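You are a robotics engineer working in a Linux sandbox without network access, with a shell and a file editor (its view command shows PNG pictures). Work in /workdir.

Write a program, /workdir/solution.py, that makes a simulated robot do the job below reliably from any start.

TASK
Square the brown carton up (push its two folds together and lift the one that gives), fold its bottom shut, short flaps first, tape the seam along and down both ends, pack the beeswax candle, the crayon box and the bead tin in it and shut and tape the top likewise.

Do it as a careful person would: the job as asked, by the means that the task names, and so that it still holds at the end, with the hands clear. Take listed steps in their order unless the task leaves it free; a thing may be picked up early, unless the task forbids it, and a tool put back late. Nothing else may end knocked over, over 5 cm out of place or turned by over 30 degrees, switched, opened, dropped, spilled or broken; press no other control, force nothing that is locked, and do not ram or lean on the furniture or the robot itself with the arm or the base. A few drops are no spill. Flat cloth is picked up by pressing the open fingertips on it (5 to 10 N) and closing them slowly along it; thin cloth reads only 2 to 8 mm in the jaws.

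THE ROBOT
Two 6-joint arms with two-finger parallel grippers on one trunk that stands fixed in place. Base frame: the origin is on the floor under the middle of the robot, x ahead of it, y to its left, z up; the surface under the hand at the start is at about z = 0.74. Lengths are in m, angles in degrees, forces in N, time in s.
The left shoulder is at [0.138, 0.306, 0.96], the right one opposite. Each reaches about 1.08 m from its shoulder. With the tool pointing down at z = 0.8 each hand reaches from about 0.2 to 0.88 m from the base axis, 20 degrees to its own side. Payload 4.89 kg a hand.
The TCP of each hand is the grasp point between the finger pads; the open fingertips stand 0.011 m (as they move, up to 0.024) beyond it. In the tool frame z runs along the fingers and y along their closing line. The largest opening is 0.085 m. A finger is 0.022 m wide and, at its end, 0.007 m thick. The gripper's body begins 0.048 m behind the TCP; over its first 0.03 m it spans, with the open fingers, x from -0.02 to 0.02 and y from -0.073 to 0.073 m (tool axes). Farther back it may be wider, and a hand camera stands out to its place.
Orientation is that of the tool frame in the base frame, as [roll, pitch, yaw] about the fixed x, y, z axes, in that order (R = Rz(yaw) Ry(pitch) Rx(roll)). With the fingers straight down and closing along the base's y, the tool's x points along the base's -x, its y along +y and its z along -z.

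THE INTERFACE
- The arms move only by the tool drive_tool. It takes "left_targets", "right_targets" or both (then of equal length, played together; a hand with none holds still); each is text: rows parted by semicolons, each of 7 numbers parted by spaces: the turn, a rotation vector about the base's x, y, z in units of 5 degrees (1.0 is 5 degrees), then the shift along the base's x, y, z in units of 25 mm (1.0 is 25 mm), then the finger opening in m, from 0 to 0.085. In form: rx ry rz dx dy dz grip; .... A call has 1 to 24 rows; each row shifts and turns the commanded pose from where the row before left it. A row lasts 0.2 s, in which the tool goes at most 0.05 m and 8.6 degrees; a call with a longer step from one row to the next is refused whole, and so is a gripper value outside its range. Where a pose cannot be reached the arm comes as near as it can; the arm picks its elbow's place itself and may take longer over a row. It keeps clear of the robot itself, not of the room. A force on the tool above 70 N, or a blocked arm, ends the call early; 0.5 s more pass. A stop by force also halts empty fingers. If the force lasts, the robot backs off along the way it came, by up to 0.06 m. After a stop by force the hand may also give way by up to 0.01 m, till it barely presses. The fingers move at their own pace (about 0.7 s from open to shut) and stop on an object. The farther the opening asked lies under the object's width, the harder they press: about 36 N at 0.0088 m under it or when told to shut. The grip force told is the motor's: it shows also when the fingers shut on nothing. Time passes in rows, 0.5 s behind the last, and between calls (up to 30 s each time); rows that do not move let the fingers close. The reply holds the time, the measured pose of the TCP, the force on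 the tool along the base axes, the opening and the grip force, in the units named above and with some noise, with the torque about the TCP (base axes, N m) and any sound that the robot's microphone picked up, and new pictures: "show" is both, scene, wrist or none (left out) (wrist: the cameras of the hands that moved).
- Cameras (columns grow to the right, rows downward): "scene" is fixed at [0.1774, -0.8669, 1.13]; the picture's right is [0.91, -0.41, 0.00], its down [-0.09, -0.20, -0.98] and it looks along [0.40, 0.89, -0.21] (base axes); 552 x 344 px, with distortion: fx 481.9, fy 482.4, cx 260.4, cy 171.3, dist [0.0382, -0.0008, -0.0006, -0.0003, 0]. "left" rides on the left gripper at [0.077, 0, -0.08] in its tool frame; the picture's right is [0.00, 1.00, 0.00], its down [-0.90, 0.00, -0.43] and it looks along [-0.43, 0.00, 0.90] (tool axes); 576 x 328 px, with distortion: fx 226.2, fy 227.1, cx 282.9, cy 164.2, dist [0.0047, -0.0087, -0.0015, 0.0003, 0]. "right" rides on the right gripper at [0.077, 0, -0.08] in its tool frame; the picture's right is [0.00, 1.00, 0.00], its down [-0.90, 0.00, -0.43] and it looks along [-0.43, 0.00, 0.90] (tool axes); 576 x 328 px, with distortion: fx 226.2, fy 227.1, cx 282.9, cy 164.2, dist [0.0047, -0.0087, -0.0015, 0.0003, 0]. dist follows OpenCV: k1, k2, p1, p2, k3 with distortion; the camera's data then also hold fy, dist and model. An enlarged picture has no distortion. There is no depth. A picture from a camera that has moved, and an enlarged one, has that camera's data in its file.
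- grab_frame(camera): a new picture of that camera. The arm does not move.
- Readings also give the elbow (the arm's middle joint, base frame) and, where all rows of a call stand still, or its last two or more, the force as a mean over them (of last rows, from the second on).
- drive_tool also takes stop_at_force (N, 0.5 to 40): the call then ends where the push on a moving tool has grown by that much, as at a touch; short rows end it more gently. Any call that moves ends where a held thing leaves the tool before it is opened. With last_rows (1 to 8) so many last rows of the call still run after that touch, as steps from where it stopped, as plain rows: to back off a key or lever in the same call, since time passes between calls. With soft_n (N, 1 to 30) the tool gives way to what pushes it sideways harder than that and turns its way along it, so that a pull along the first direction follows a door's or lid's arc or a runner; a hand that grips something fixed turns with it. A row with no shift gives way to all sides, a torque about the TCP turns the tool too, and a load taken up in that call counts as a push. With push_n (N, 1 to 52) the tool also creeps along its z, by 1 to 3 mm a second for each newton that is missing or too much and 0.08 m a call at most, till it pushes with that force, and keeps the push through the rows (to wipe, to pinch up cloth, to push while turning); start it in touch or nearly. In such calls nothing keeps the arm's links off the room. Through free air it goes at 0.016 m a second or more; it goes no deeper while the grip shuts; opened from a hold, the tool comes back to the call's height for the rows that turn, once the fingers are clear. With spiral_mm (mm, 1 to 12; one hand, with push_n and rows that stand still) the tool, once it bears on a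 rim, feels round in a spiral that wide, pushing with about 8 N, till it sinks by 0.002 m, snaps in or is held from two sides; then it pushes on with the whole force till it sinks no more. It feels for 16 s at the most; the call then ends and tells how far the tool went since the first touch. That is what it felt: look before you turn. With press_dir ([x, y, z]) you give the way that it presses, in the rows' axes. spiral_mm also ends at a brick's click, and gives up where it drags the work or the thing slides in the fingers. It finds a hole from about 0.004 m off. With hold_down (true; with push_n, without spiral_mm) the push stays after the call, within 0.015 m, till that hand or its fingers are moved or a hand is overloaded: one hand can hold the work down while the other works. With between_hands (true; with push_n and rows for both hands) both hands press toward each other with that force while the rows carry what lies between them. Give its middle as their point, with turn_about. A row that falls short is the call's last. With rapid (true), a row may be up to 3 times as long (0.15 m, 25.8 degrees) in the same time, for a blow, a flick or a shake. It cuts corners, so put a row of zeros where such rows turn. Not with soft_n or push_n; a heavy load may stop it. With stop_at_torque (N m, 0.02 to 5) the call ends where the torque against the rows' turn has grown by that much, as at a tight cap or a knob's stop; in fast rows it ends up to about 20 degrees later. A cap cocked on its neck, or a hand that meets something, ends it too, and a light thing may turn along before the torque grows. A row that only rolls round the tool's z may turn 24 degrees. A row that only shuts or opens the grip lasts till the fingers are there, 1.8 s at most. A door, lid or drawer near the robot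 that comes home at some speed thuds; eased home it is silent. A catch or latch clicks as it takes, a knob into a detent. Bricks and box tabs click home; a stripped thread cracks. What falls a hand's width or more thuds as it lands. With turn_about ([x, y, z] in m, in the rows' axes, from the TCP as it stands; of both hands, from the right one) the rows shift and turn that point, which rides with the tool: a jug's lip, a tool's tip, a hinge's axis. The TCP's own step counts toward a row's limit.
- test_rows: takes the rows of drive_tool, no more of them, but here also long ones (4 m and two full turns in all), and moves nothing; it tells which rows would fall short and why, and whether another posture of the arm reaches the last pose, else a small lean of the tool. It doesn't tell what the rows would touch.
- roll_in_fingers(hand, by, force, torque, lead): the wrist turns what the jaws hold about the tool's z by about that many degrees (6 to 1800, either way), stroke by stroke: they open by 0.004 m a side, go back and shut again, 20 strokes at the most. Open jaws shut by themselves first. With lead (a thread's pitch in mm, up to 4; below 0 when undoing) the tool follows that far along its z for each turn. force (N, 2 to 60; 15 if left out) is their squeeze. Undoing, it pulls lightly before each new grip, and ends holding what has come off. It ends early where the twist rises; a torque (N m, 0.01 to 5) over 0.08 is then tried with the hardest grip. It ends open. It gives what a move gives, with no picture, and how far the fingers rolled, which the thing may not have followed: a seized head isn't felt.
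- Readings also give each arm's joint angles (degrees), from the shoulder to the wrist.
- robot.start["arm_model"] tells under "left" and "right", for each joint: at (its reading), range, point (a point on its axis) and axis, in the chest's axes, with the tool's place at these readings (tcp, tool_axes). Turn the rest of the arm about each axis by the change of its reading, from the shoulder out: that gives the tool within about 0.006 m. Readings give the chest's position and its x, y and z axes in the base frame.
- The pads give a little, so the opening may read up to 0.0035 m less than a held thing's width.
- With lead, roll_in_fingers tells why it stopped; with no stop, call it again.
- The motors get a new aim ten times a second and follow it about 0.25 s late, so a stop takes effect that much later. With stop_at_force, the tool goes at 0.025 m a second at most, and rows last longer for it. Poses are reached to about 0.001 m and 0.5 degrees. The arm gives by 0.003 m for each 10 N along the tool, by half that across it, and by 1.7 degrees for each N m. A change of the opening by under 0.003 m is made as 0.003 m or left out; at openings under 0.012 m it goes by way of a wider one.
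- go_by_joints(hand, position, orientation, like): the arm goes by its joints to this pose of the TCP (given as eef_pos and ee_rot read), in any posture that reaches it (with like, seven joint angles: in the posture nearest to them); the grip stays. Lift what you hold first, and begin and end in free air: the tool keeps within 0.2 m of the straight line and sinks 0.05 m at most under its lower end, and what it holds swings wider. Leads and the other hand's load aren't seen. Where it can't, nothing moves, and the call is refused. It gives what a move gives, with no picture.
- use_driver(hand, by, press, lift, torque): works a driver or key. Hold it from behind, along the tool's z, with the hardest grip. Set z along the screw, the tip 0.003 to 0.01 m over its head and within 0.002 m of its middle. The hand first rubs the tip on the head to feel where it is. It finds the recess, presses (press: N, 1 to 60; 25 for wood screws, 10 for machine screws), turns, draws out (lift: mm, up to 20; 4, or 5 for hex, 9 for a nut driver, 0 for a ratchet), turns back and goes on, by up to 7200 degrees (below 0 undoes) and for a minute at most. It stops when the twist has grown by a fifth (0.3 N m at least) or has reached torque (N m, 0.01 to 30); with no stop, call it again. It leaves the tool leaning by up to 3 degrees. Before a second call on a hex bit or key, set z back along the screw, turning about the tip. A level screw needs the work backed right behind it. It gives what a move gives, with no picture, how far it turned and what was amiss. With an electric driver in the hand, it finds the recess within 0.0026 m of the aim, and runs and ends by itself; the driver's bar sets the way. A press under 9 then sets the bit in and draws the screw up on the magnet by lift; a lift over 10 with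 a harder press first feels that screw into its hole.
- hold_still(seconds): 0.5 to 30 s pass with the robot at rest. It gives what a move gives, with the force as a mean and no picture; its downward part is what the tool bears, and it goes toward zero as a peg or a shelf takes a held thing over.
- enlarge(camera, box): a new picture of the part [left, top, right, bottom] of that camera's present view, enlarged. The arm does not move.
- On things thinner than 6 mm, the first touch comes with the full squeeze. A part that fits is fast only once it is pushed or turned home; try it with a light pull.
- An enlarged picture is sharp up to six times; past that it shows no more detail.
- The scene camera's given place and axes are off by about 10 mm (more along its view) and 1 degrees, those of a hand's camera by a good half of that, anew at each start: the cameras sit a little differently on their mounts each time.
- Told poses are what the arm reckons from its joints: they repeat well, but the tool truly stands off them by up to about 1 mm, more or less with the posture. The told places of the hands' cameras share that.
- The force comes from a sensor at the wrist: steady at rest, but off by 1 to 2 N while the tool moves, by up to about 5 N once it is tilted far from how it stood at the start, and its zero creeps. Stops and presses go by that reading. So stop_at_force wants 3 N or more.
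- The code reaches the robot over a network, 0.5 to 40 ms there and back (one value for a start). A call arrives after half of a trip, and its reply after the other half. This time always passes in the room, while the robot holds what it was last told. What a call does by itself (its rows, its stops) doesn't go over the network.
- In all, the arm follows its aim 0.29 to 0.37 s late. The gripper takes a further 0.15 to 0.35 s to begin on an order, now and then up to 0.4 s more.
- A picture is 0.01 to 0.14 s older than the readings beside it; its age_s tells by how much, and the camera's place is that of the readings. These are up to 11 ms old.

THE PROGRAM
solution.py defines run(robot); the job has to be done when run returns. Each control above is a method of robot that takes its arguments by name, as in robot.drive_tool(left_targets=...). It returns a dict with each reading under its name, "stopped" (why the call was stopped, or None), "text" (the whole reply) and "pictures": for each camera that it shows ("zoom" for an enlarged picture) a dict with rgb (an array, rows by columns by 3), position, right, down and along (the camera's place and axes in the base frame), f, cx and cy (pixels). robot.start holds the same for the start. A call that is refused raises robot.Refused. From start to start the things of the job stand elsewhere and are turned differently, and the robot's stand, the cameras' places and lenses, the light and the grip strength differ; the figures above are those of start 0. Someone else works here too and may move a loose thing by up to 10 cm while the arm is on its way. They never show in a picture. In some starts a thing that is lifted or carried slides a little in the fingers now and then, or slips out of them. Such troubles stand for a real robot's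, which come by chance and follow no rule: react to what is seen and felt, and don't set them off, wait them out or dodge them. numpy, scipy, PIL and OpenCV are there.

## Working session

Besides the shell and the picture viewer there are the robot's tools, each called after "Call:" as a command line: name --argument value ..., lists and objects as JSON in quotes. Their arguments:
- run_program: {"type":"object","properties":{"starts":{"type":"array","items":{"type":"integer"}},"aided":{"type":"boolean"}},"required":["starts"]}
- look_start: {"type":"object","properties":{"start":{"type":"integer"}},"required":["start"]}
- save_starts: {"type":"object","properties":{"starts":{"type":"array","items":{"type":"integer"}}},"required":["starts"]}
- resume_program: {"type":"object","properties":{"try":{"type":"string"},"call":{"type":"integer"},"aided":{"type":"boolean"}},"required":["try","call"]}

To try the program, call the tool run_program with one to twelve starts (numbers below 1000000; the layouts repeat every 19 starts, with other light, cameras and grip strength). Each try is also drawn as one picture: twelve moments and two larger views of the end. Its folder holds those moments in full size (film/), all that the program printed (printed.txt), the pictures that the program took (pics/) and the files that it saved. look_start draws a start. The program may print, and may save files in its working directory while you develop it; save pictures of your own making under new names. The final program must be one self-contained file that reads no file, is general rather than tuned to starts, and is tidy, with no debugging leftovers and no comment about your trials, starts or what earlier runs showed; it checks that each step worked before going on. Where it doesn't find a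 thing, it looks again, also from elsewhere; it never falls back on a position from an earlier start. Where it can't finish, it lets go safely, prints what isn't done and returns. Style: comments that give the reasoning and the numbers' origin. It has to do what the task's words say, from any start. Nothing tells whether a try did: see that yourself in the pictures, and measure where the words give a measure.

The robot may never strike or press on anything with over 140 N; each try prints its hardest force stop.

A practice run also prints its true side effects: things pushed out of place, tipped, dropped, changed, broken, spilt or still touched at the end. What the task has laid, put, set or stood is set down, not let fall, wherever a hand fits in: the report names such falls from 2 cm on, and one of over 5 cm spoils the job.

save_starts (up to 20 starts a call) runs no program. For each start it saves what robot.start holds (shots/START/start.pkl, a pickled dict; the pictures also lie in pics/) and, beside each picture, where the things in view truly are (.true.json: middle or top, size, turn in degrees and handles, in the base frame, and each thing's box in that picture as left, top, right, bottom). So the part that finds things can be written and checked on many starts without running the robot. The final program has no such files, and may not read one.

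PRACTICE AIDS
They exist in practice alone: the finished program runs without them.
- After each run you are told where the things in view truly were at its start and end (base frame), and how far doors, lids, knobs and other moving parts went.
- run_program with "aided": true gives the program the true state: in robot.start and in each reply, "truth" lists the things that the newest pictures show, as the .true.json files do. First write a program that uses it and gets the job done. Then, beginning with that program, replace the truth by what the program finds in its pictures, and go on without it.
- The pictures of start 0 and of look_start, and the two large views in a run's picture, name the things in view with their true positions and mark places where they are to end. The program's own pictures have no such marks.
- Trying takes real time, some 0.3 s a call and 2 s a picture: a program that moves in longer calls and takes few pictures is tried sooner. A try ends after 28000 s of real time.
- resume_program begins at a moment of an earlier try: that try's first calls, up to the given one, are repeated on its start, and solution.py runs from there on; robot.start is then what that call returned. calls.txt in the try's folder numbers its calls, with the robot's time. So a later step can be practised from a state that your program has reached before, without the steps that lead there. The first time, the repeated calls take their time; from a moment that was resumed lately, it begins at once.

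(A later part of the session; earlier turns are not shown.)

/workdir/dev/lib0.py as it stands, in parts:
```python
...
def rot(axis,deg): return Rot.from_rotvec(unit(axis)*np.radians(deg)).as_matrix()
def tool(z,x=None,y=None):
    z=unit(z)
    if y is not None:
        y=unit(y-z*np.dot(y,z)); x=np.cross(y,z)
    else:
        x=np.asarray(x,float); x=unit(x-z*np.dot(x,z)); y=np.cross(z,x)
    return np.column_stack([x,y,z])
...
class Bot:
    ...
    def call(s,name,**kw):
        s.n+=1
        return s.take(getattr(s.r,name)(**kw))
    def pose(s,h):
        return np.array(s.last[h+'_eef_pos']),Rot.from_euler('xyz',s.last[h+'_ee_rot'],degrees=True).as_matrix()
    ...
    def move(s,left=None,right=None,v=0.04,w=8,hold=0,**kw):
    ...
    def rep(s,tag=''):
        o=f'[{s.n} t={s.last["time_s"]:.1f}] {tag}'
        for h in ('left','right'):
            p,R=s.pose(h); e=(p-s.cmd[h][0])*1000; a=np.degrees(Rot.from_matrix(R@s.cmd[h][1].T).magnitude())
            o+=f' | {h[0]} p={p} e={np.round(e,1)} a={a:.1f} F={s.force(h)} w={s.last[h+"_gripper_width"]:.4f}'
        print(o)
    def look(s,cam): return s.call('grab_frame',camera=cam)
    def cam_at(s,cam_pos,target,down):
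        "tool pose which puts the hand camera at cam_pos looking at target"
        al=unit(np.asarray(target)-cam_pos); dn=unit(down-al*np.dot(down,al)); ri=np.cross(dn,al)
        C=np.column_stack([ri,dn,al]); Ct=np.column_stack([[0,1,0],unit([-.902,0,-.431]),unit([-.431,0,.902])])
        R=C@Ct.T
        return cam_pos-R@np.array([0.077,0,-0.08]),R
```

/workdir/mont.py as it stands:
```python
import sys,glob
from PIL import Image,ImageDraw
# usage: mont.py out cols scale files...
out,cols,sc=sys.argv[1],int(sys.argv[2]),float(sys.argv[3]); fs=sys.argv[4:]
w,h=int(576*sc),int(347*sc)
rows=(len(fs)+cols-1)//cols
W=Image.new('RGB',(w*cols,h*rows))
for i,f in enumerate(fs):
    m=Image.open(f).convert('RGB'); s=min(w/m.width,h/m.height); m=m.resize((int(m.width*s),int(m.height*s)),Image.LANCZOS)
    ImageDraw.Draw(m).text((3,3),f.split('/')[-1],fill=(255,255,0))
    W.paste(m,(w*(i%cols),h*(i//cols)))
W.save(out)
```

Call:
run_program --starts '[0]' --aided true

```text
start 0: the program ran to its end; ended at 15 s after 15 calls; force stops 0; side effects: none; picture: runs/003_start0/film.png
truly, at the start (base frame, m): brown carton middle [0.681, 0.166, 0.742], turned -95.0 degrees; beeswax candle middle [0.693, 0.388, 0.765], turned -3.0 degrees; brown carton inside top [0.636, 0.169, 0.818], turned -95.0 degrees; crayon box middle [0.697, 0.475, 0.763], turned -3.0 degrees; bead tin middle [0.701, 0.563, 0.763], turned -3.0 degrees; brown carton back bottom flap middle [0.58, 0.024, 0.751], turned to 0.0 degrees (shut 90.0, open 0.0); brown carton right bottom flap middle [0.581, -0.012, 0.744], turned to -0.0 degrees (shut 90.0, open 0.0); brown carton back wall middle [0.668, 0.016, 0.751], turned to 178.0 degrees (shut 90.0, open 0.0); brown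 carton right wall middle [0.666, -0.019, 0.744], turned to 2.0 degrees (shut 90.0, open 0.0); red project board middle [0.697, 0.475, 0.744], turned -3.0 degrees; brown carton front bottom flap middle [0.592, 0.173, 0.742], turned to 0.0 degrees (shut 90.0, open 0.0); brown carton back top flap middle [0.757, 0.009, 0.751], turned to 0.0 degrees (shut 90.0, open 0.0); brown carton right top flap middle [0.75, -0.026, 0.744], turned to -0.0 degrees (shut 90.0, open 0.0); brown carton left bottom flap middle [0.599, 0.208, 0.748], turned to 0.0 degrees (shut 90.0, open 0.0); brown carton left wall middle [0.684, 0.201, 0.748], turned to 2.0 degrees (shut 90.0, open 0.0); blue tape gun middle [0.707, -0.202, 0.769], turned -1.0 degrees
truly, at the end (base frame, m): brown carton middle [0.681, 0.166, 0.742], turned -95.0 degrees; beeswax candle middle [0.693, 0.388, 0.765], turned -3.0 degrees; brown carton inside top [0.636, 0.169, 0.818], turned -95.0 degrees; crayon box middle [0.697, 0.475, 0.763], turned -3.0 degrees; bead tin middle [0.701, 0.563, 0.763], turned -3.0 degrees; blue tape gun middle [0.707, -0.202, 0.769], turned -1.0 degrees; pink t-shirt middle [0.861, -0.407, 0.772], its own corners (two of the hem, then the upper outer ends) [[0.759, -0.434, 0.742], [0.848, -0.449, 0.741], [0.934, -0.479, 0.743], [0.823, -0.314, 0.741]], the middle of its top edge [0.957, -0.373, 0.749], 23% lying open; brown carton right top flap middle [0.75, -0.026, 0.744], turned to -0.0 degrees (shut 90.0, open 0.0); brown carton back top flap middle [0.757, 0.009, 0.751], turned to 0.0 degrees (shut 90.0, open 0.0); brown carton right wall middle [0.666, -0.019, 0.744], turned to 2.0 degrees (shut 90.0, open 0.0); brown carton back wall middle [0.668, 0.016, 0.751], turned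 to 178.0 degrees (shut 90.0, open 0.0); brown carton right bottom flap middle [0.581, -0.012, 0.744], turned to -0.0 degrees (shut 90.0, open 0.0); red project board middle [0.697, 0.475, 0.744], turned -3.0 degrees; brown carton back bottom flap middle [0.58, 0.024, 0.751], turned to 0.0 degrees (shut 90.0, open 0.0); brown carton left bottom flap middle [0.599, 0.208, 0.748], turned to 0.0 degrees (shut 90.0, open 0.0); leaflet middle [0.935, 0.136, 0.873], turned -91.0 degrees
truly, parts that move: brown carton back bottom flap turns from 90 (shut) to 0 (open) degrees: 0 at the start, 0 to 0 on the way, 0 at the end; brown carton right bottom flap turns from 90 (shut) to 0 (open) degrees: -0 at the start, -0 to -0 on the way, -0 at the end; brown carton back wall turns from 90 (shut) to 0 (open) degrees: 178 at the start, 178 to 178 on the way, 178 at the end; brown carton right wall turns from 90 (shut) to 0 (open) degrees: 2 at the start, 2 to 2 on the way, 2 at the end; brown carton front bottom flap turns from 90 (shut) to 0 (open) degrees: 0 at the start, 0 to 0 on the way, 0 at the end; brown carton back top flap turns from 90 (shut) to 0 (open) degrees: 0 at the start, 0 to 0 on the way, 0 at the end; brown carton right top flap turns from 90 (shut) to 0 (open) degrees: -0 at the start, -0 to -0 on the way, -0 at the end; brown carton left bottom flap turns from 90 (shut) to 0 (open) degrees: 0 at the start, 0 to 0 on the way, 0 at the end
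{'name': 'blue tape gun', 'centre': [0.707, -0.202, 0.769], 'size': [0.307, 0.125, 0.058], 'yaw': -1.0, 'tilt': 0, 'foot_top_z': [0.74, 0.798], 'handles': [[0.613, -0.218, 0.769]]}
[1 t=2.1]  | l p=[0.4595 0.5287 1.0033] e=[ 0.1 -0.1  0. ] a=0.1 F=[-0.2 -0.7  0.3] w=0.0851 | r p=[ 0.7065 -0.2021  1.0193] e=[-0.5 -0.1  0.3] a=0.1 F=[ 0.9 -0.1  0.5] w=0.0851
[2 t=5.2]  | l p=[0.4593 0.5288 1.0033] e=[-0.1  0.   0. ] a=0.1 F=[-0.4 -0.2  0.3] w=0.0851 | r p=[ 0.7074 -0.1668  0.9132] e=[-0.2  0.2 -0.4] a=0.3 F=[2.5 0.5 1.1] w=0.0851
[4 t=6.7]  | l p=[0.4594 0.5288 1.0033] e=[0. 0. 0.] a=0.1 F=[0.4 0.1 0. ] w=0.0851 | r p=[ 0.8079 -0.1683  0.8327] e=[ 0.3  0.5 -0.9] a=0.3 F=[1.9 0.7 1.2] w=0.0851
[7 t=8.8]  | l p=[0.4595 0.5288 1.0032] e=[ 0.1  0.  -0.1] a=0.1 F=[ 0.1 -0.4  0.2] w=0.0851 | r p=[ 0.8257 -0.156   0.8435] e=[-17.3 -10.9  -9.4] a=45.3 F=[ 2.5 -0.3  0.9] w=0.0851
[10 t=11.3]  | l p=[0.4596 0.5284 1.0034] e=[ 0.2 -0.4  0.1] a=0.2 F=[-0.1 -0.1  0.4] w=0.0851 | r p=[ 0.8234 -0.2748  0.8434] e=[-17.5 -11.2  -9.5] a=45.2 F=[-1.2 -1.3 -1.2] w=0.0851
[13 t=14.5]  | l p=[0.4596 0.5286 1.0032] e=[ 0.2 -0.2 -0.1] a=0.1 F=[0.5 0.1 0.1] w=0.0851 | r p=[ 0.7893 -0.2732  0.8561] e=[-16.7 -11.8  -9.8] a=45.2 F=[-1.2 -1.  -1.5] w=0.0851
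time_s: 14.5
left_eef_pos: [0.4596, 0.5286, 1.0032]
left_ee_rot: [-179.9, 0.1, -179.9]
left_ft_force: [0.5, 0.1, 0.1]
left_wrist_torque: [-0.01, 0.06, 0.0]
left_gripper_width: 0.0851
left_gripper_force: 0.0
left_joint angles: [-34.2, -10.5, 0.0, 120.3, 109.9, 89.9, -34.1]
left_elbow: [-0.0001, 0.371, 1.378]
right_eef_pos: [0.7893, -0.2732, 0.8561]
right_ee_rot: [-151.8, 26.0, -41.6]
right_ft_force: [-1.2, -1.0, -1.5]
right_wrist_torque: [0.25, -0.12, -0.04]
right_gripper_width: 0.0851
right_gripper_force: 0.1
right_joint angles: [-10.7, 42.1, 0.0, 81.4, 117.0, 52.9, -144.7]
right_elbow: [0.3411, -0.466, 1.2758]
right joints allow a turn about the tool's z of: [320.0, -30.0]
chest position: [0.0002, -0.0, 0.9601]
chest axes: [[1.0, 0.0, 0.0], [0.0, 1.0, 0.0001], [0.0, -0.0001, 1.0]]
```

```bash
cd /workdir; ls runs/003_start0/pics/*.png; python3 mont.py m.png 3 1.1 $(ls runs/003_start0/pics/*.png | grep -v 000_)
```

```text
runs/003_start0/pics/000_left.png
runs/003_start0/pics/000_right.png
runs/003_start0/pics/000_scene.png
runs/003_start0/pics/004_right.png
runs/003_start0/pics/006_right.png
runs/003_start0/pics/007_zoom.png
runs/003_start0/pics/009_right.png
runs/003_start0/pics/010_zoom.png
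runs/003_start0/pics/013_right.png
runs/003_start0/pics/014_zoom.png
runs/003_start0/pics/016_right.png
runs/003_start0/pics/017_zoom.png
```

View /workdir/m.png

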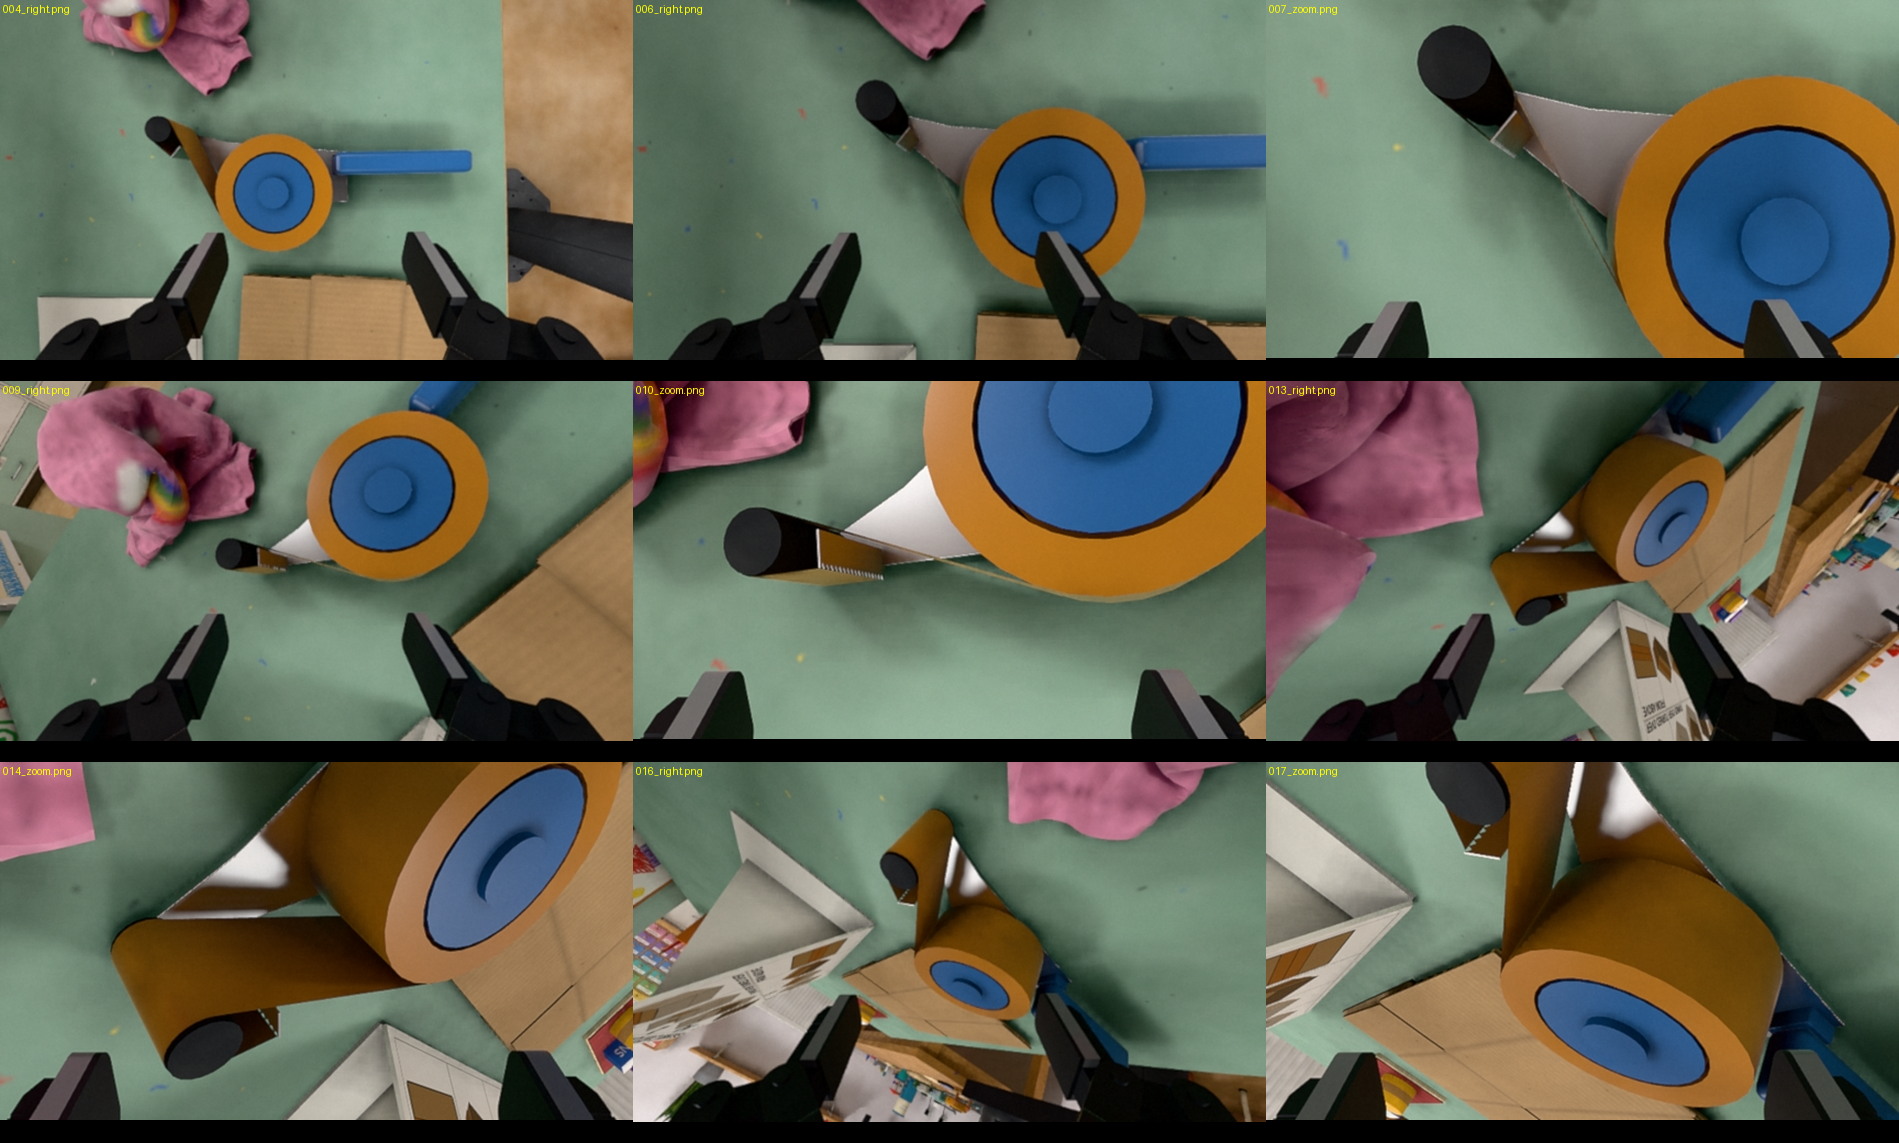

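```bash
cd /workdir; cat > dev/vis.py <<'E'
import json,numpy as np,cv2
from PIL import Image
def load(path):
    d=json.load(open(path.replace('.png','.json'))); d['rgb']=np.array(Image.open(path).convert('RGB')); return d
def project(c,P):
    P=np.asarray(P,float)-np.array(c['position']); 
    z=P@np.array(c['along']); x=P@np.array(c['right'])/z; y=P@np.array(c['down'])/z
    k=c.get('dist')
    if k is not None:
        r2=x*x+y*y; g=1+k[0]*r2+k[1]*r2*r2
        x,y=x*g+2*k[2]*x*y+k[3]*(r2+2*x*x),y*g+k[2]*(r2+2*y*y)+2*k[3]*x*y
    return np.stack([c['f']*x+c['cx'],c.get('fy',c['f'])*y+c['cy']],-1)
def plan(c,o,ax,ay,w,h,res):
    u,v=np.meshgrid(np.arange(w),np.arange(h))
    P=np.array(o)+u[...,None]*res*np.array(ax)+v[...,None]*res*np.array(ay)
    m=project(c,P).astype(np.float32)
    return cv2.remap(c['rgb'],m[...,0],m[...,1],cv2.INTER_CUBIC)
E
cat > /tmp/a.py <<'E'
import sys; sys.path.insert(0,'dev')
from vis import *
a=np.radians(-1); ax=np.array([np.cos(a),np.sin(a),0]); ay=np.array([-np.sin(a),np.cos(a),0])
ims=[]
for f,z in (('004_right',0.795),('007_zoom',0.795),('010_zoom',0.795)):
    c=load(f'runs/003_start0/pics/{f}.png')
    if f[2]=='4': x0,y0,res,w,h=-0.17,0.08,0.00025,1400,640
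    else: x0,y0,res,w,h=0.08,0.01,0.000125,700,640
    im=plan(c,np.array([0.707,-0.202,z])+ax*x0+ay*y0,ax,-ay,w,h,res).copy()
    im=np.clip(255*(im/255.)**0.6,0,255).astype(np.uint8)
    st=0.02 if f[2]=='4' else 0.01
    for x in np.arange(-0.2,0.2,st):
        u=int(round((x-x0)/res)); cv2.line(im,(u,0),(u,h),(255,255,0),1); cv2.putText(im,'%d'%round(x*1000),(u+2,12),0,0.4,(0,0,0))
    for y in np.arange(-0.2,0.2,st):
        v=int(round((y0-y)/res)); cv2.line(im,(0,v),(w,v),(255,255,0),1); cv2.putText(im,'%d'%round(y*1000),(2,v-2),0,0.4,(0,0,0))
    ims.append(im)
Image.fromarray(np.vstack([ims[0],np.hstack(ims[1:])])).save('m.png')
E
python3 /tmp/a.py
```

```text
(no output)
```

View /workdir/m.png

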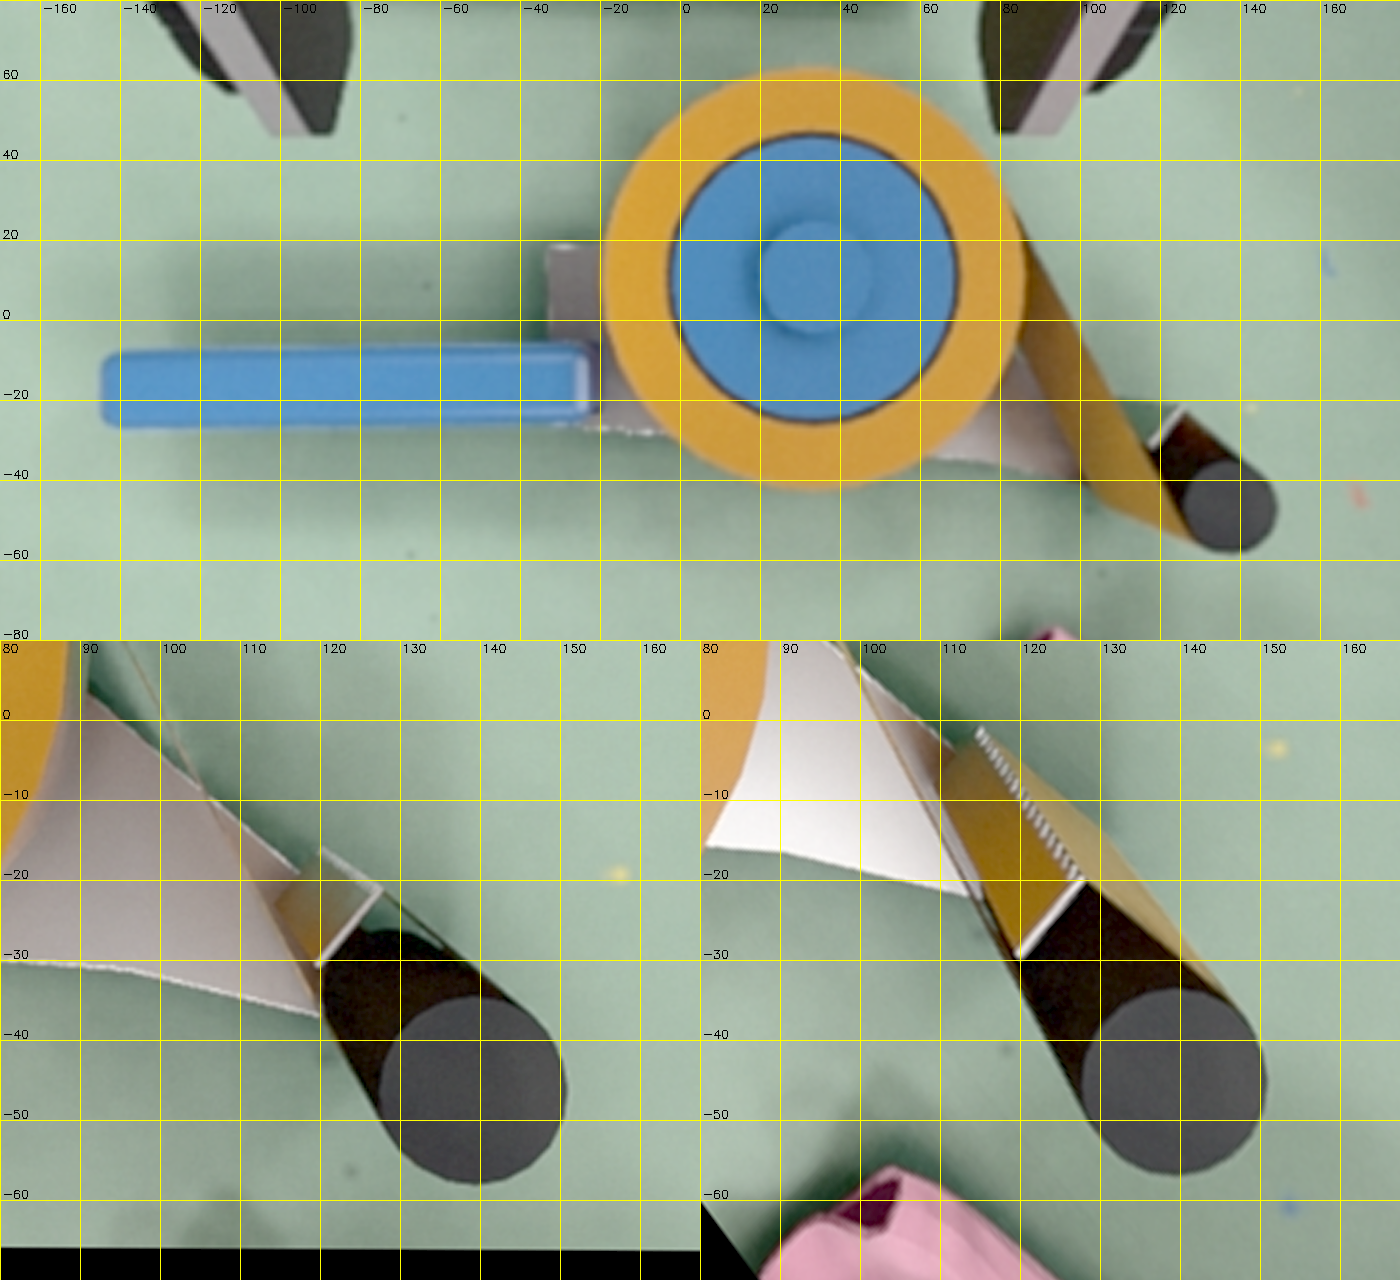

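```bash
cd /workdir; cat >> dev/lib0.py <<'E'
    def tr(s,cam='scene',tag=''):
        s.truth={k:v for k,v in s.truth.items() if 'carton' not in k}
        for c in cam.split(): s.look(c)
        o=tag+' '
        for k,v in sorted(s.truth.items()):
            if 'now' in v: o+=f"{k[13:].replace(' flap','').replace('bottom','B').replace('top','T')}={v['now']:.0f} "
        c=s.truth.get('brown carton')
        if c: o+=f"c={c['centre']} yaw={c['yaw']} tilt={c['tilt']}"
        print(o)
E
cat > dev/e2.py <<'E'
def run(robot):
    b=Bot(robot)
    c=b.truth['brown carton']; o=np.array(c['centre']); o[2]=0.74
    u=rot(Z,c['yaw'])@X; v=np.cross(Z,u)
    RL=tool(-Z,x=-u); RR=tool(-Z,x=u)
    pl=o-u*0.135; pr=o+u*0.285
    b.move(left=(pl+0.2*Z,RL),right=(pr+0.2*Z,RR)); b.rep()
    for g in (0.085,0.07,0.05,0.03,0.0):
        b.move(left=(pl+0.04*Z,RL,g),hold=4)
        r=b.move(left=(pl+0.0*Z,RL,g),v=0.002,stop_at_force=4); b.rep('touch %.3f'%g)
        b.move(left=(pl+0.04*Z,RL,g))
    b.move(left=(pl+0.04*Z,RL,0.05),right=(pr+0.04*Z,RR,0.05),hold=4)
    b.move(left=(pl+0.0*Z,RL),v=0.002,stop_at_force=4); b.rep('touch'); zl=b.pose('left')[0][2]
    b.move(right=(pr+0.0*Z,RR),v=0.002,stop_at_force=4); b.rep('touch'); zr=b.pose('right')[0][2]
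    pl[2]=zl+0.002; pr[2]=zr+0.002
    b.move(left=(pl,RL),right=(pr,RR)); b.rep()
    b.move(left=(pl+u*0.012,RL),right=(pr-u*0.012,RR),v=0.004); b.rep(); b.tr()
    for k in range(1,7):
        b.move(left=(pl+u*(0.012+k*0.001),RL),right=(pr-u*(0.012+k*0.001),RR),v=0.004); b.rep()
    b.tr()
    p0=b.cmd['right'][0]
    for a in (5,10,15,20,30,45,60,75,90):
        t=np.radians(a)
        b.move(right=(p0+0.15*((np.cos(t)-np.cos(0.035))*u+(np.sin(t)-0.035)*Z),RR),v=0.006); b.rep(str(a)); b.tr()
E
cat dev/lib0.py dev/e2.py > solution.py
```

```text
(no output)
```

Call:
run_program --starts '[14]' --aided true

```text
start 14: the program ran to its end; ended at 67 s after 47 calls; force stops 3, the hardest at 78 N; side effects: parcel right is still touched; parcel left is still touched; picture: runs/004_start14/film.png
truly, at the start (base frame, m): brown carton middle [0.712, 0.116, 0.742], turned -90.0 degrees; beeswax candle middle [0.802, 0.424, 0.765], turned 101.0 degrees; brown carton inside top [0.667, 0.115, 0.818], turned -90.0 degrees; crayon box middle [0.716, 0.407, 0.763], turned 101.0 degrees; bead tin middle [0.63, 0.39, 0.763], turned 101.0 degrees; brown carton back bottom flap middle [0.624, -0.035, 0.751], turned to 0.0 degrees (shut 90.0, open 0.0); brown carton right bottom flap middle [0.628, -0.07, 0.744], turned to -0.0 degrees (shut 90.0, open 0.0); brown carton back wall middle [0.713, -0.034, 0.751], turned to 178.0 degrees (shut 90.0, open 0.0); brown carton front bottom flap middle [0.623, 0.115, 0.742], turned to 0.0 degrees (shut 90.0, open 0.0); brown carton left bottom flap middle [0.627, 0.15, 0.748], turned to 0.0 degrees (shut 90.0, open 0.0); red project board middle [0.716, 0.407, 0.744], turned 101.0 degrees; brown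 carton left wall middle [0.712, 0.151, 0.748], turned to 2.0 degrees (shut 90.0, open 0.0); brown carton back top flap middle [0.802, -0.034, 0.751], turned to 0.0 degrees (shut 90.0, open 0.0); blue tape gun middle [0.669, -0.248, 0.769], turned -11.0 degrees; brown carton front top flap middle [0.801, 0.116, 0.742], turned to 0.0 degrees (shut 90.0, open 0.0); brown carton left top flap middle [0.797, 0.151, 0.748], turned to 0.0 degrees (shut 90.0, open 0.0)
truly, at the end (base frame, m): brown carton middle [0.717, 0.182, 0.788], turned -89.0 degrees; beeswax candle middle [0.802, 0.424, 0.765], turned 101.0 degrees; brown carton inside top [0.672, 0.214, 0.858], turned -89.0 degrees; crayon box middle [0.716, 0.407, 0.763], turned 101.0 degrees; bead tin middle [0.63, 0.39, 0.763], turned 101.0 degrees; brown carton left wall middle [0.717, 0.217, 0.779], turned to 2.0 degrees (shut 90.0, open 0.0); brown carton right wall middle [0.72, 0.016, 0.87], turned to 2.0 degrees (shut 90.0, open 0.0); brown carton left top flap middle [0.802, 0.218, 0.779], turned to 0.0 degrees (shut 90.0, open 0.0); brown carton left bottom flap middle [0.632, 0.215, 0.779], turned to 0.0 degrees (shut 90.0, open 0.0); red project board middle [0.716, 0.407, 0.744], turned 101.0 degrees; brown carton right bottom flap middle [0.635, 0.014, 0.87], turned to -0.0 degrees (shut 90.0, open 0.0); brown carton back wall middle [0.72, 0.05, 0.861], turned to 178.0 degrees (shut 90.0, open 0.0); brown carton right top flap middle [0.805, 0.017, 0.87], turned to -0.0 degrees (shut 90.0, open 0.0); brown carton front top flap middle [0.806, 0.184, 0.788], turned to 0.0 degrees (shut 90.0, open 0.0); brown carton front bottom flap middle [0.629, 0.18, 0.788], turned to -0.0 degrees (shut 90.0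, open 0.0); brown carton back bottom flap middle [0.631, 0.049, 0.861], turned to 0.0 degrees (shut 90.0, open 0.0)
truly, parts that move: brown carton back bottom flap turns from 90 (shut) to 0 (open) degrees: 0 at the start, 0 to 0 on the way, 0 at the end; brown carton right bottom flap turns from 90 (shut) to 0 (open) degrees: -0 at the start, -0 to -0 on the way, -0 at the end; brown carton back wall turns from 90 (shut) to 0 (open) degrees: 178 at the start, 178 to 178 on the way, 178 at the end; brown carton front bottom flap turns from 90 (shut) to 0 (open) degrees: 0 at the start, 0 to 0 on the way, -0 at the end; brown carton left bottom flap turns from 90 (shut) to 0 (open) degrees: 0 at the start, 0 to 0 on the way, 0 at the end; brown carton left wall turns from 90 (shut) to 0 (open) degrees: 2 at the start, 2 to 2 on the way, 2 at the end; brown carton back top flap turns from 90 (shut) to 0 (open) degrees: 0 at the start, 0 to 0 on the way, 0 at the end; brown carton front top flap turns from 90 (shut) to 0 (open) degrees: 0 at the start, 0 to 0 on the way, 0 at the end
 w=0.0504
 back B=0 back T=0 back wall=178 front B=0 front T=0 left B=0 left T=0 left wall=2 right B=-0 c=[0.712, 0.118, 0.751] yaw=-90.0 tilt=5
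[36 t=55.9] 20 | l p=[0.7125 0.2394 0.7629] e=[0.5 6.4 0. ] a=0.9 F=[ 0.3 17.3 -0.3] w=0.0500 | r p=[ 0.7126 -0.1488  0.8097] e=[ 0.6 -6.8 -0.2] a=1.1 F=[ -0.3 -19.4   1.8] w=0.0504
 back B=0 back T=0 back wall=178 front B=0 front T=0 left B=0 left T=0 left wall=2 c=[0.713, 0.119, 0.755] yaw=-90.0 tilt=7
[38 t=57.6] 30 | l p=[0.713  0.2426 0.763 ] e=[1.  9.6 0.1] a=1.3 F=[ 0.3 26.8 -0.2] w=0.0500 | r p=[ 0.7129 -0.1417  0.8345] e=[  0.9 -10.7   1. ] a=1.4 F=[ -0.7 -29.7   5.8] w=0.0504
 back B=0 back T=0 back wall=178 front B=0 front T=0 left B=0 left T=0 left wall=2 c=[0.713, 0.123, 0.763] yaw=-90.0 tilt=11
[40 t=59.6] 45 | l p=[0.7133 0.2491 0.7627] e=[ 1.3 16.1 -0.2] a=2.3 F=[ 0.6 44.7 -0.5] w=0.0500 | r p=[ 0.7145 -0.1253  0.8704] e=[  2.5 -18.1   5.8] a=2.5 F=[ -0.5 -51.2  13.8] w=0.0511
 back B=0 back T=0 back wall=178 front B=0 front T=0 left B=0 left T=0 left wall=2 c=[0.714, 0.133, 0.773] yaw=-89.0 tilt=17
   stopped: stopped in row 6 (right hand): the force on the tool passed its limit at 74 N (the readings are from after the stop); the commanded pose is now the measured one
[42 t=61.2] 60 | l p=[0.7133 0.2549 0.7628] e=[ 1.3 21.9 -0.1] a=3.5 F=[-0.1  3.8 -0.1] w=0.0500 | r p=[ 0.7155 -0.1154  0.8846] e=[0. 0. 0.] a=0.0 F=[ 0.1 -4.6  1. ] w=0.0504
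 back B=0 back T=0 back wall=178 front B=0 front T=0 left B=0 left T=0 left wall=2 c=[0.714, 0.139, 0.777] yaw=-89.0 tilt=19
   stopped: stopped in row 11 (right hand): the force on the tool passed its limit at 78 N (the readings are from after the stop); the commanded pose is now the measured one
[44 t=64.0] 75 | l p=[0.7145 0.2747 0.7624] e=[ 2.5 41.7 -0.5] a=6.2 F=[-1.7  5.9  1.9] w=0.0500 | r p=[ 0.7184 -0.0857  0.9086] e=[0. 0. 0.] a=0.0 F=[ 0.8 -6.   1.8] w=0.0500
 back B=0 back T=0 back wall=178 front B=-0 front T=0 left B=0 left T=0 left wall=2 c=[0.716, 0.162, 0.784] yaw=-89.0 tilt=23
   stopped: stopped in row 10 (right hand): the force on the tool passed its limit at 76 N (the readings are from after the stop); the commanded pose is now the measured one
[46 t=66.5] 90 | l p=[0.7161 0.292  0.7623] e=[ 4.1 59.  -0.6] a=8.5 F=[-1.4  5.7  3.4] w=0.0500 | r p=[ 0.7197 -0.0613  0.9227] e=[0. 0. 0.] a=0.0 F=[ 0.5 -5.8  1. ] w=0.0500
 back B=0 back T=0 back wall=178 front B=-0 front T=0 left B=0 left T=0 left wall=2 c=[0.717, 0.182, 0.788] yaw=-89.0 tilt=25
```

```bash
cd /workdir; cut -c1-230 runs/004_start14/printed.txt | head -48
```

```text
[1 t=3.9]  | l p=[0.7117 0.2521 0.9403] e=[-0.3  1.1  0.3] a=0.2 F=[ 0.2 -0.2  0.1] w=0.0851 | r p=[ 0.7127 -0.1683  0.9404] e=[0.7 0.7 0.4] a=0.3 F=[ 0.  -0.5  0.2] w=0.0851
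   stopped: stopped in row 17 (left hand): the force on the tool changed by as much as was asked; the commanded pose now lies on the row's line, as far along as the tool got
[3 t=10.9] touch 0.085 | l p=[0.7115 0.2515 0.7507] e=[0. 0. 0.] a=0.0 F=[0.1 0.2 0.7] w=0.0851 | r p=[ 0.7127 -0.1683  0.9403] e=[0.7 0.7 0.3] a=0.3 F=[ 0.6 -0.6 -0.4] w=0.0851
   stopped: stopped in row 15 (left hand): the force on the tool changed by as much as was asked; the commanded pose now lies on the row's line, as far along as the tool got
[6 t=17.2] touch 0.070 | l p=[0.7121 0.2513 0.7562] e=[0. 0. 0.] a=0.0 F=[-0.9 -0.2  1.2] w=0.0703 | r p=[ 0.7127 -0.1683  0.9403] e=[0.7 0.7 0.3] a=0.3 F=[ 0.3 -0.8  0.6] w=0.0851
   stopped: stopped in row 12 (left hand): the force on the tool changed by as much as was asked; the commanded pose now lies on the row's line, as far along as the tool got
[9 t=22.9] touch 0.050 | l p=[0.7121 0.2506 0.7607] e=[0. 0. 0.] a=0.0 F=[-0.2  0.   0.8] w=0.0504 | r p=[ 0.7127 -0.1684  0.9403] e=[0.7 0.6 0.3] a=0.3 F=[ 0.4 -1.1  0.3] w=0.0851
   stopped: stopped in row 10 (left hand): the force on the tool changed by as much as was asked; the commanded pose now lies on the row's line, as far along as the tool got
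[12 t=28.5] touch 0.030 | l p=[0.7125 0.2511 0.7634] e=[0. 0. 0.] a=0.0 F=[-0.3  0.1  1.2] w=0.0304 | r p=[ 0.7127 -0.1683  0.9403] e=[0.7 0.7 0.3] a=0.3 F=[ 0.6 -1.3 -0.1] w=0.0851
   stopped: stopped in row 10 (left hand): the force on the tool changed by as much as was asked; the commanded pose now lies on the row's line, as far along as the tool got
[15 t=34.1] touch 0.000 | l p=[0.7114 0.2506 0.7638] e=[0. 0. 0.] a=0.0 F=[-0.3 -0.1  0.6] w=0.0000 | r p=[ 0.7127 -0.1683  0.9403] e=[0.7 0.7 0.3] a=0.3 F=[ 0.6 -1.   0. ] w=0.0851
   stopped: stopped in row 12 (left hand): the force on the tool changed by as much as was asked; the commanded pose now lies on the row's line, as far along as the tool got
[18 t=41.0] touch | l p=[0.7121 0.2514 0.7609] e=[0. 0. 0.] a=0.0 F=[-0.2  0.   1.3] w=0.0500 | r p=[ 0.7127 -0.1695  0.7797] e=[ 0.7 -0.5 -0.3] a=0.3 F=[ 0.1 -1.   0.3] w=0.0504
   stopped: stopped in row 12 (right hand): the force on the tool changed by as much as was asked; the commanded pose now lies on the row's line, as far along as the tool got
[19 t=43.9] touch | l p=[0.7122 0.2514 0.7609] e=[0.1 0.  0. ] a=0.0 F=[-0.5  0.1  0.9] w=0.0500 | r p=[ 0.7131 -0.1695  0.7618] e=[0. 0. 0.] a=0.0 F=[ 0.8 -0.6  1.2] w=0.0504
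[20 t=44.8]  | l p=[0.7121 0.2513 0.763 ] e=[0.1 0.3 0.1] a=0.1 F=[ 0.2  0.2 -0.1] w=0.0500 | r p=[ 0.7114 -0.1692  0.7639] e=[-0.6 -0.2  0.1] a=0.3 F=[ 1.1 -0.9  0.6] w=0.0504
[21 t=46.0]  | l p=[0.7123 0.2396 0.7631] e=[0.3 0.6 0.2] a=0.1 F=[-0.2  0.6 -0.2] w=0.0500 | r p=[ 0.7113 -0.1572  0.764 ] e=[-0.7 -0.2  0.2] a=0.3 F=[ 0.5 -1.1 -0.5] w=0.0504
 back B=0 back T=0 back wall=178 front B=0 front T=0 left B=0 left T=0 left wall=2 right B=-0 c=[0.712, 0.116, 0.742] yaw=-90.0 tilt=0
[23 t=46.9]  | l p=[0.712  0.238  0.7629] e=[0. 0. 0.] a=0.1 F=[0.  0.3 0.2] w=0.0500 | r p=[ 0.7115 -0.156   0.7639] e=[-0.5 -0.   0.1] a=0.3 F=[ 0.8 -1.6 -0.3] w=0.0504
[24 t=47.7]  | l p=[0.7125 0.2374 0.7629] e=[0.5 0.4 0. ] a=0.1 F=[-0.6  0.9 -0.1] w=0.0500 | r p=[ 0.711  -0.1552  0.7638] e=[-1.  -0.2  0. ] a=0.3 F=[ 0.5 -1.6 -0.5] w=0.0504
[25 t=48.5]  | l p=[0.7125 0.2372 0.763 ] e=[0.5 1.2 0.1] a=0.2 F=[ 0.3  4.1 -0.4] w=0.0500 | r p=[ 0.7115 -0.155   0.7637] e=[-0.5 -1.  -0.1] a=0.4 F=[ 0.4 -4.7 -0.2] w=0.0504
[26 t=49.3]  | l p=[0.713  0.2372 0.763 ] e=[1.  2.2 0.1] a=0.3 F=[-0.1  6.3 -0.1] w=0.0500 | r p=[ 0.7114 -0.1549  0.7637] e=[-0.6 -1.9 -0.1] a=0.5 F=[ 0.4 -6.4  0.2] w=0.0504
[27 t=50.2]  | l p=[0.7128 0.2372 0.763 ] e=[0.8 3.2 0.1] a=0.4 F=[ 0.2  8.2 -0.1] w=0.0500 | r p=[ 0.7119 -0.1547  0.764 ] e=[-0.1 -2.7  0.2] a=0.6 F=[ 0.2 -8.8  0.7] w=0.0504
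[28 t=51.0]  | l p=[0.7125 0.2371 0.7631] e=[0.5 4.1 0.2] a=0.5 F=[ 0.3 11.1 -0.1] w=0.0500 | r p=[ 0.7118 -0.1547  0.7639] e=[-0.2 -3.7  0.1] a=0.7 F=[ -0.2 -10.3   0. ] w=0.0504
 back B=0 back T=0 back wall=178 front B=0 front T=0 left B=0 left T=0 left wall=2 right B=-0 c=[0.712, 0.116, 0.742] yaw=-90.0 tilt=0
[30 t=52.1] 5 | l p=[0.7124 0.2372 0.763 ] e=[0.4 4.2 0.1] a=0.6 F=[ 0.1 10.9 -0.1] w=0.0500 | r p=[ 0.712  -0.1548  0.7712] e=[-0.  -4.3 -0.4] a=0.7 F=[ -0.8 -10.7  -0.3] w=0.0504
 back B=0 back T=0 back wall=178 front B=0 front T=0 left B=0 left T=0 left wall=2 right B=-0 c=[0.712, 0.116, 0.744] yaw=-90.0 tilt=1
[32 t=53.4] 10 | l p=[0.7124 0.2379 0.763 ] e=[0.4 4.9 0.1] a=0.7 F=[ 0.2 12.9 -0.7] w=0.0500 | r p=[ 0.7122 -0.1531  0.784 ] e=[ 0.2 -4.3 -0.6] a=0.8 F=[  0.1 -12.9  -0.1] w=0.0504
 back B=0 back T=0 back wall=178 front B=0 front T=0 left B=0 left T=0 left wall=2 right B=-0 c=[0.712, 0.117, 0.748] yaw=-90.0 tilt=3
[34 t=54.6] 15 | l p=[0.7124 0.2385 0.7629] e=[0.4 5.5 0. ] a=0.7 F=[ 0.1 14.6 -0.5] w=0.0500 | r p=[ 0.7121 -0.1514  0.797 ] e=[ 0.1 -5.4 -0.4] a=0.9 F=[ -0.1 -15.2   0.7] w=0.0504
 back B=0 back T=0 back wall=178 front B=0 front T=0 left B=0 left T=0 left wall=2 right B=-0 c=[0.712, 0.118, 0.751] yaw=-90.0 tilt=5
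[36 t=55.9] 20 | l p=[0.7125 0.2394 0.7629] e=[0.5 6.4 0. ] a=0.9 F=[ 0.3 17.3 -0.3] w=0.0500 | r p=[ 0.7126 -0.1488  0.8097] e=[ 0.6 -6.8 -0.2] a=1.1 F=[ -0.3 -19.4   1.8] w=0.0504
 back B=0 back T=0 back wall=178 front B=0 front T=0 left B=0 left T=0 left wall=2 c=[0.713, 0.119, 0.755] yaw=-90.0 tilt=7
[38 t=57.6] 30 | l p=[0.713  0.2426 0.763 ] e=[1.  9.6 0.1] a=1.3 F=[ 0.3 26.8 -0.2] w=0.0500 | r p=[ 0.7129 -0.1417  0.8345] e=[  0.9 -10.7   1. ] a=1.4 F=[ -0.7 -29.7   5.8] w=0.0504
 back B=0 back T=0 back wall=178 front B=0 front T=0 left B=0 left T=0 left wall=2 c=[0.713, 0.123, 0.763] yaw=-90.0 tilt=11
[40 t=59.6] 45 | l p=[0.7133 0.2491 0.7627] e=[ 1.3 16.1 -0.2] a=2.3 F=[ 0.6 44.7 -0.5] w=0.0500 | r p=[ 0.7145 -0.1253  0.8704] e=[  2.5 -18.1   5.8] a=2.5 F=[ -0.5 -51.2  13.8] w=0.0511
 back B=0 back T=0 back wall=178 front B=0 front T=0 left B=0 left T=0 left wall=2 c=[0.714, 0.133, 0.773] yaw=-89.0 tilt=17
   stopped: stopped in row 6 (right hand): the force on the tool passed its limit at 74 N (the readings are from after the stop); the commanded pose is now the measured one
[42 t=61.2] 60 | l p=[0.7133 0.2549 0.7628] e=[ 1.3 21.9 -0.1] a=3.5 F=[-0.1  3.8 -0.1] w=0.0500 | r p=[ 0.7155 -0.1154  0.8846] e=[0. 0. 0.] a=0.0 F=[ 0.1 -4.6  1. ] w=0.0504
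 back B=0 back T=0 back wall=178 front B=0 front T=0 left B=0 left T=0 left wall=2 c=[0.714, 0.139, 0.777] yaw=-89.0 tilt=19
   stopped: stopped in row 11 (right hand): the force on the tool passed its limit at 78 N (the readings are from after the stop); the commanded pose is now the measured one
[44 t=64.0] 75 | l p=[0.7145 0.2747 0.7624] e=[ 2.5 41.7 -0.5] a=6.2 F=[-1.7  5.9  1.9] w=0.0500 | r p=[ 0.7184 -0.0857  0.9086] e=[0. 0. 0.] a=0.0 F=[ 0.8 -6.   1.8] w=0.0500
 back B=0 back T=0 back wall=178 front B=-0 front T=0 left B=0 left T=0 left wall=2 c=[0.716, 0.162, 0.784] yaw=-89.0 tilt=23
   stopped: stopped in row 10 (right hand): the force on the tool passed its limit at 76 N (the readings are from after the stop); the commanded pose is now the measured one
[46 t=66.5] 90 | l p=[0.7161 0.292  0.7623] e=[ 4.1 59.  -0.6] a=8.5 F=[-1.4  5.7  3.4] w=0.0500 | r p=[ 0.7197 -0.0613  0.9227] e=[0. 0. 0.] a=0.0 F=[ 0.5 -5.8  1. ] w=0.0500
 back B=0 back T=0 back wall=178 front B=-0 front T=0 left B=0 left T=0 left wall=2 c=[0.717, 0.182, 0.788] yaw=-89.0 tilt=25
```

View /workdir/runs/004_start14/film.png

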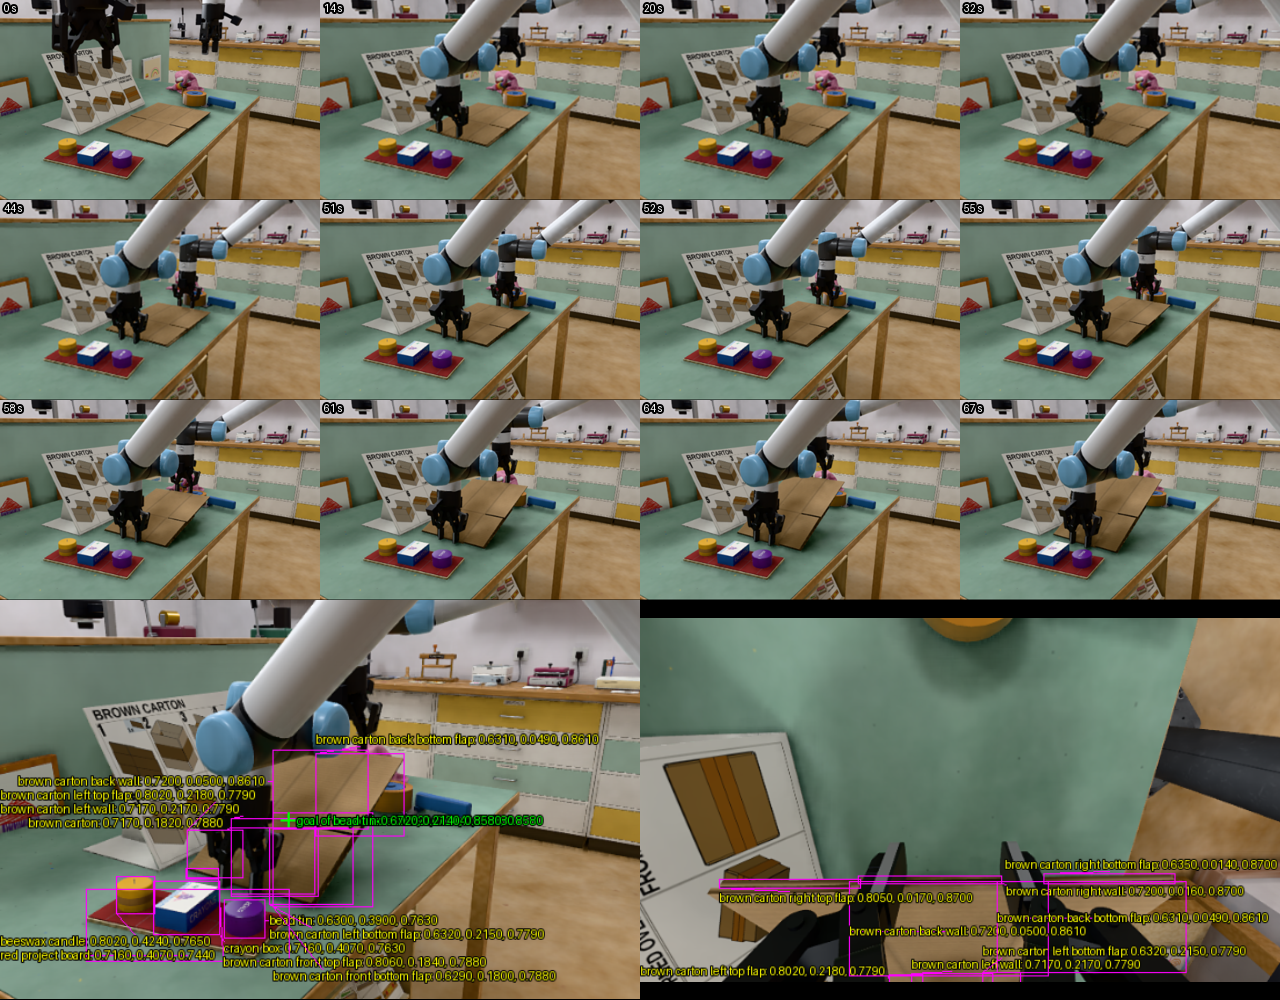

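```bash
cd /workdir; cat > dev/e3.py <<'E'
def run(robot):
    b=Bot(robot)
    c=b.truth['brown carton']; o=np.array(c['centre']); o[2]=0.74
    u=rot(Z,c['yaw'])@X; v=np.cross(Z,u)
    for h,uu in (('left',-0.11),('right',0.26),('right',0.075)):
        tg=o+u*uu-v*0.126+Z*0.005
        cp=tg-v*0.16+Z*0.045
        p,R=b.cam_at(cp,tg,Z)
        print(p,R)
        b.move(**{h:[(p+0.2*Z,R,0.085),(p,R)]}); b.rep()
        b.look(h); b.call('enlarge',camera=h,box=[235,137,331,191])
        b.move(**{h:[(p+0.2*Z+(0.2*Y if h=='left' else 0),R,0.085)]})
E
cat dev/lib0.py dev/e3.py > solution.py
```

```text
(no output)
```

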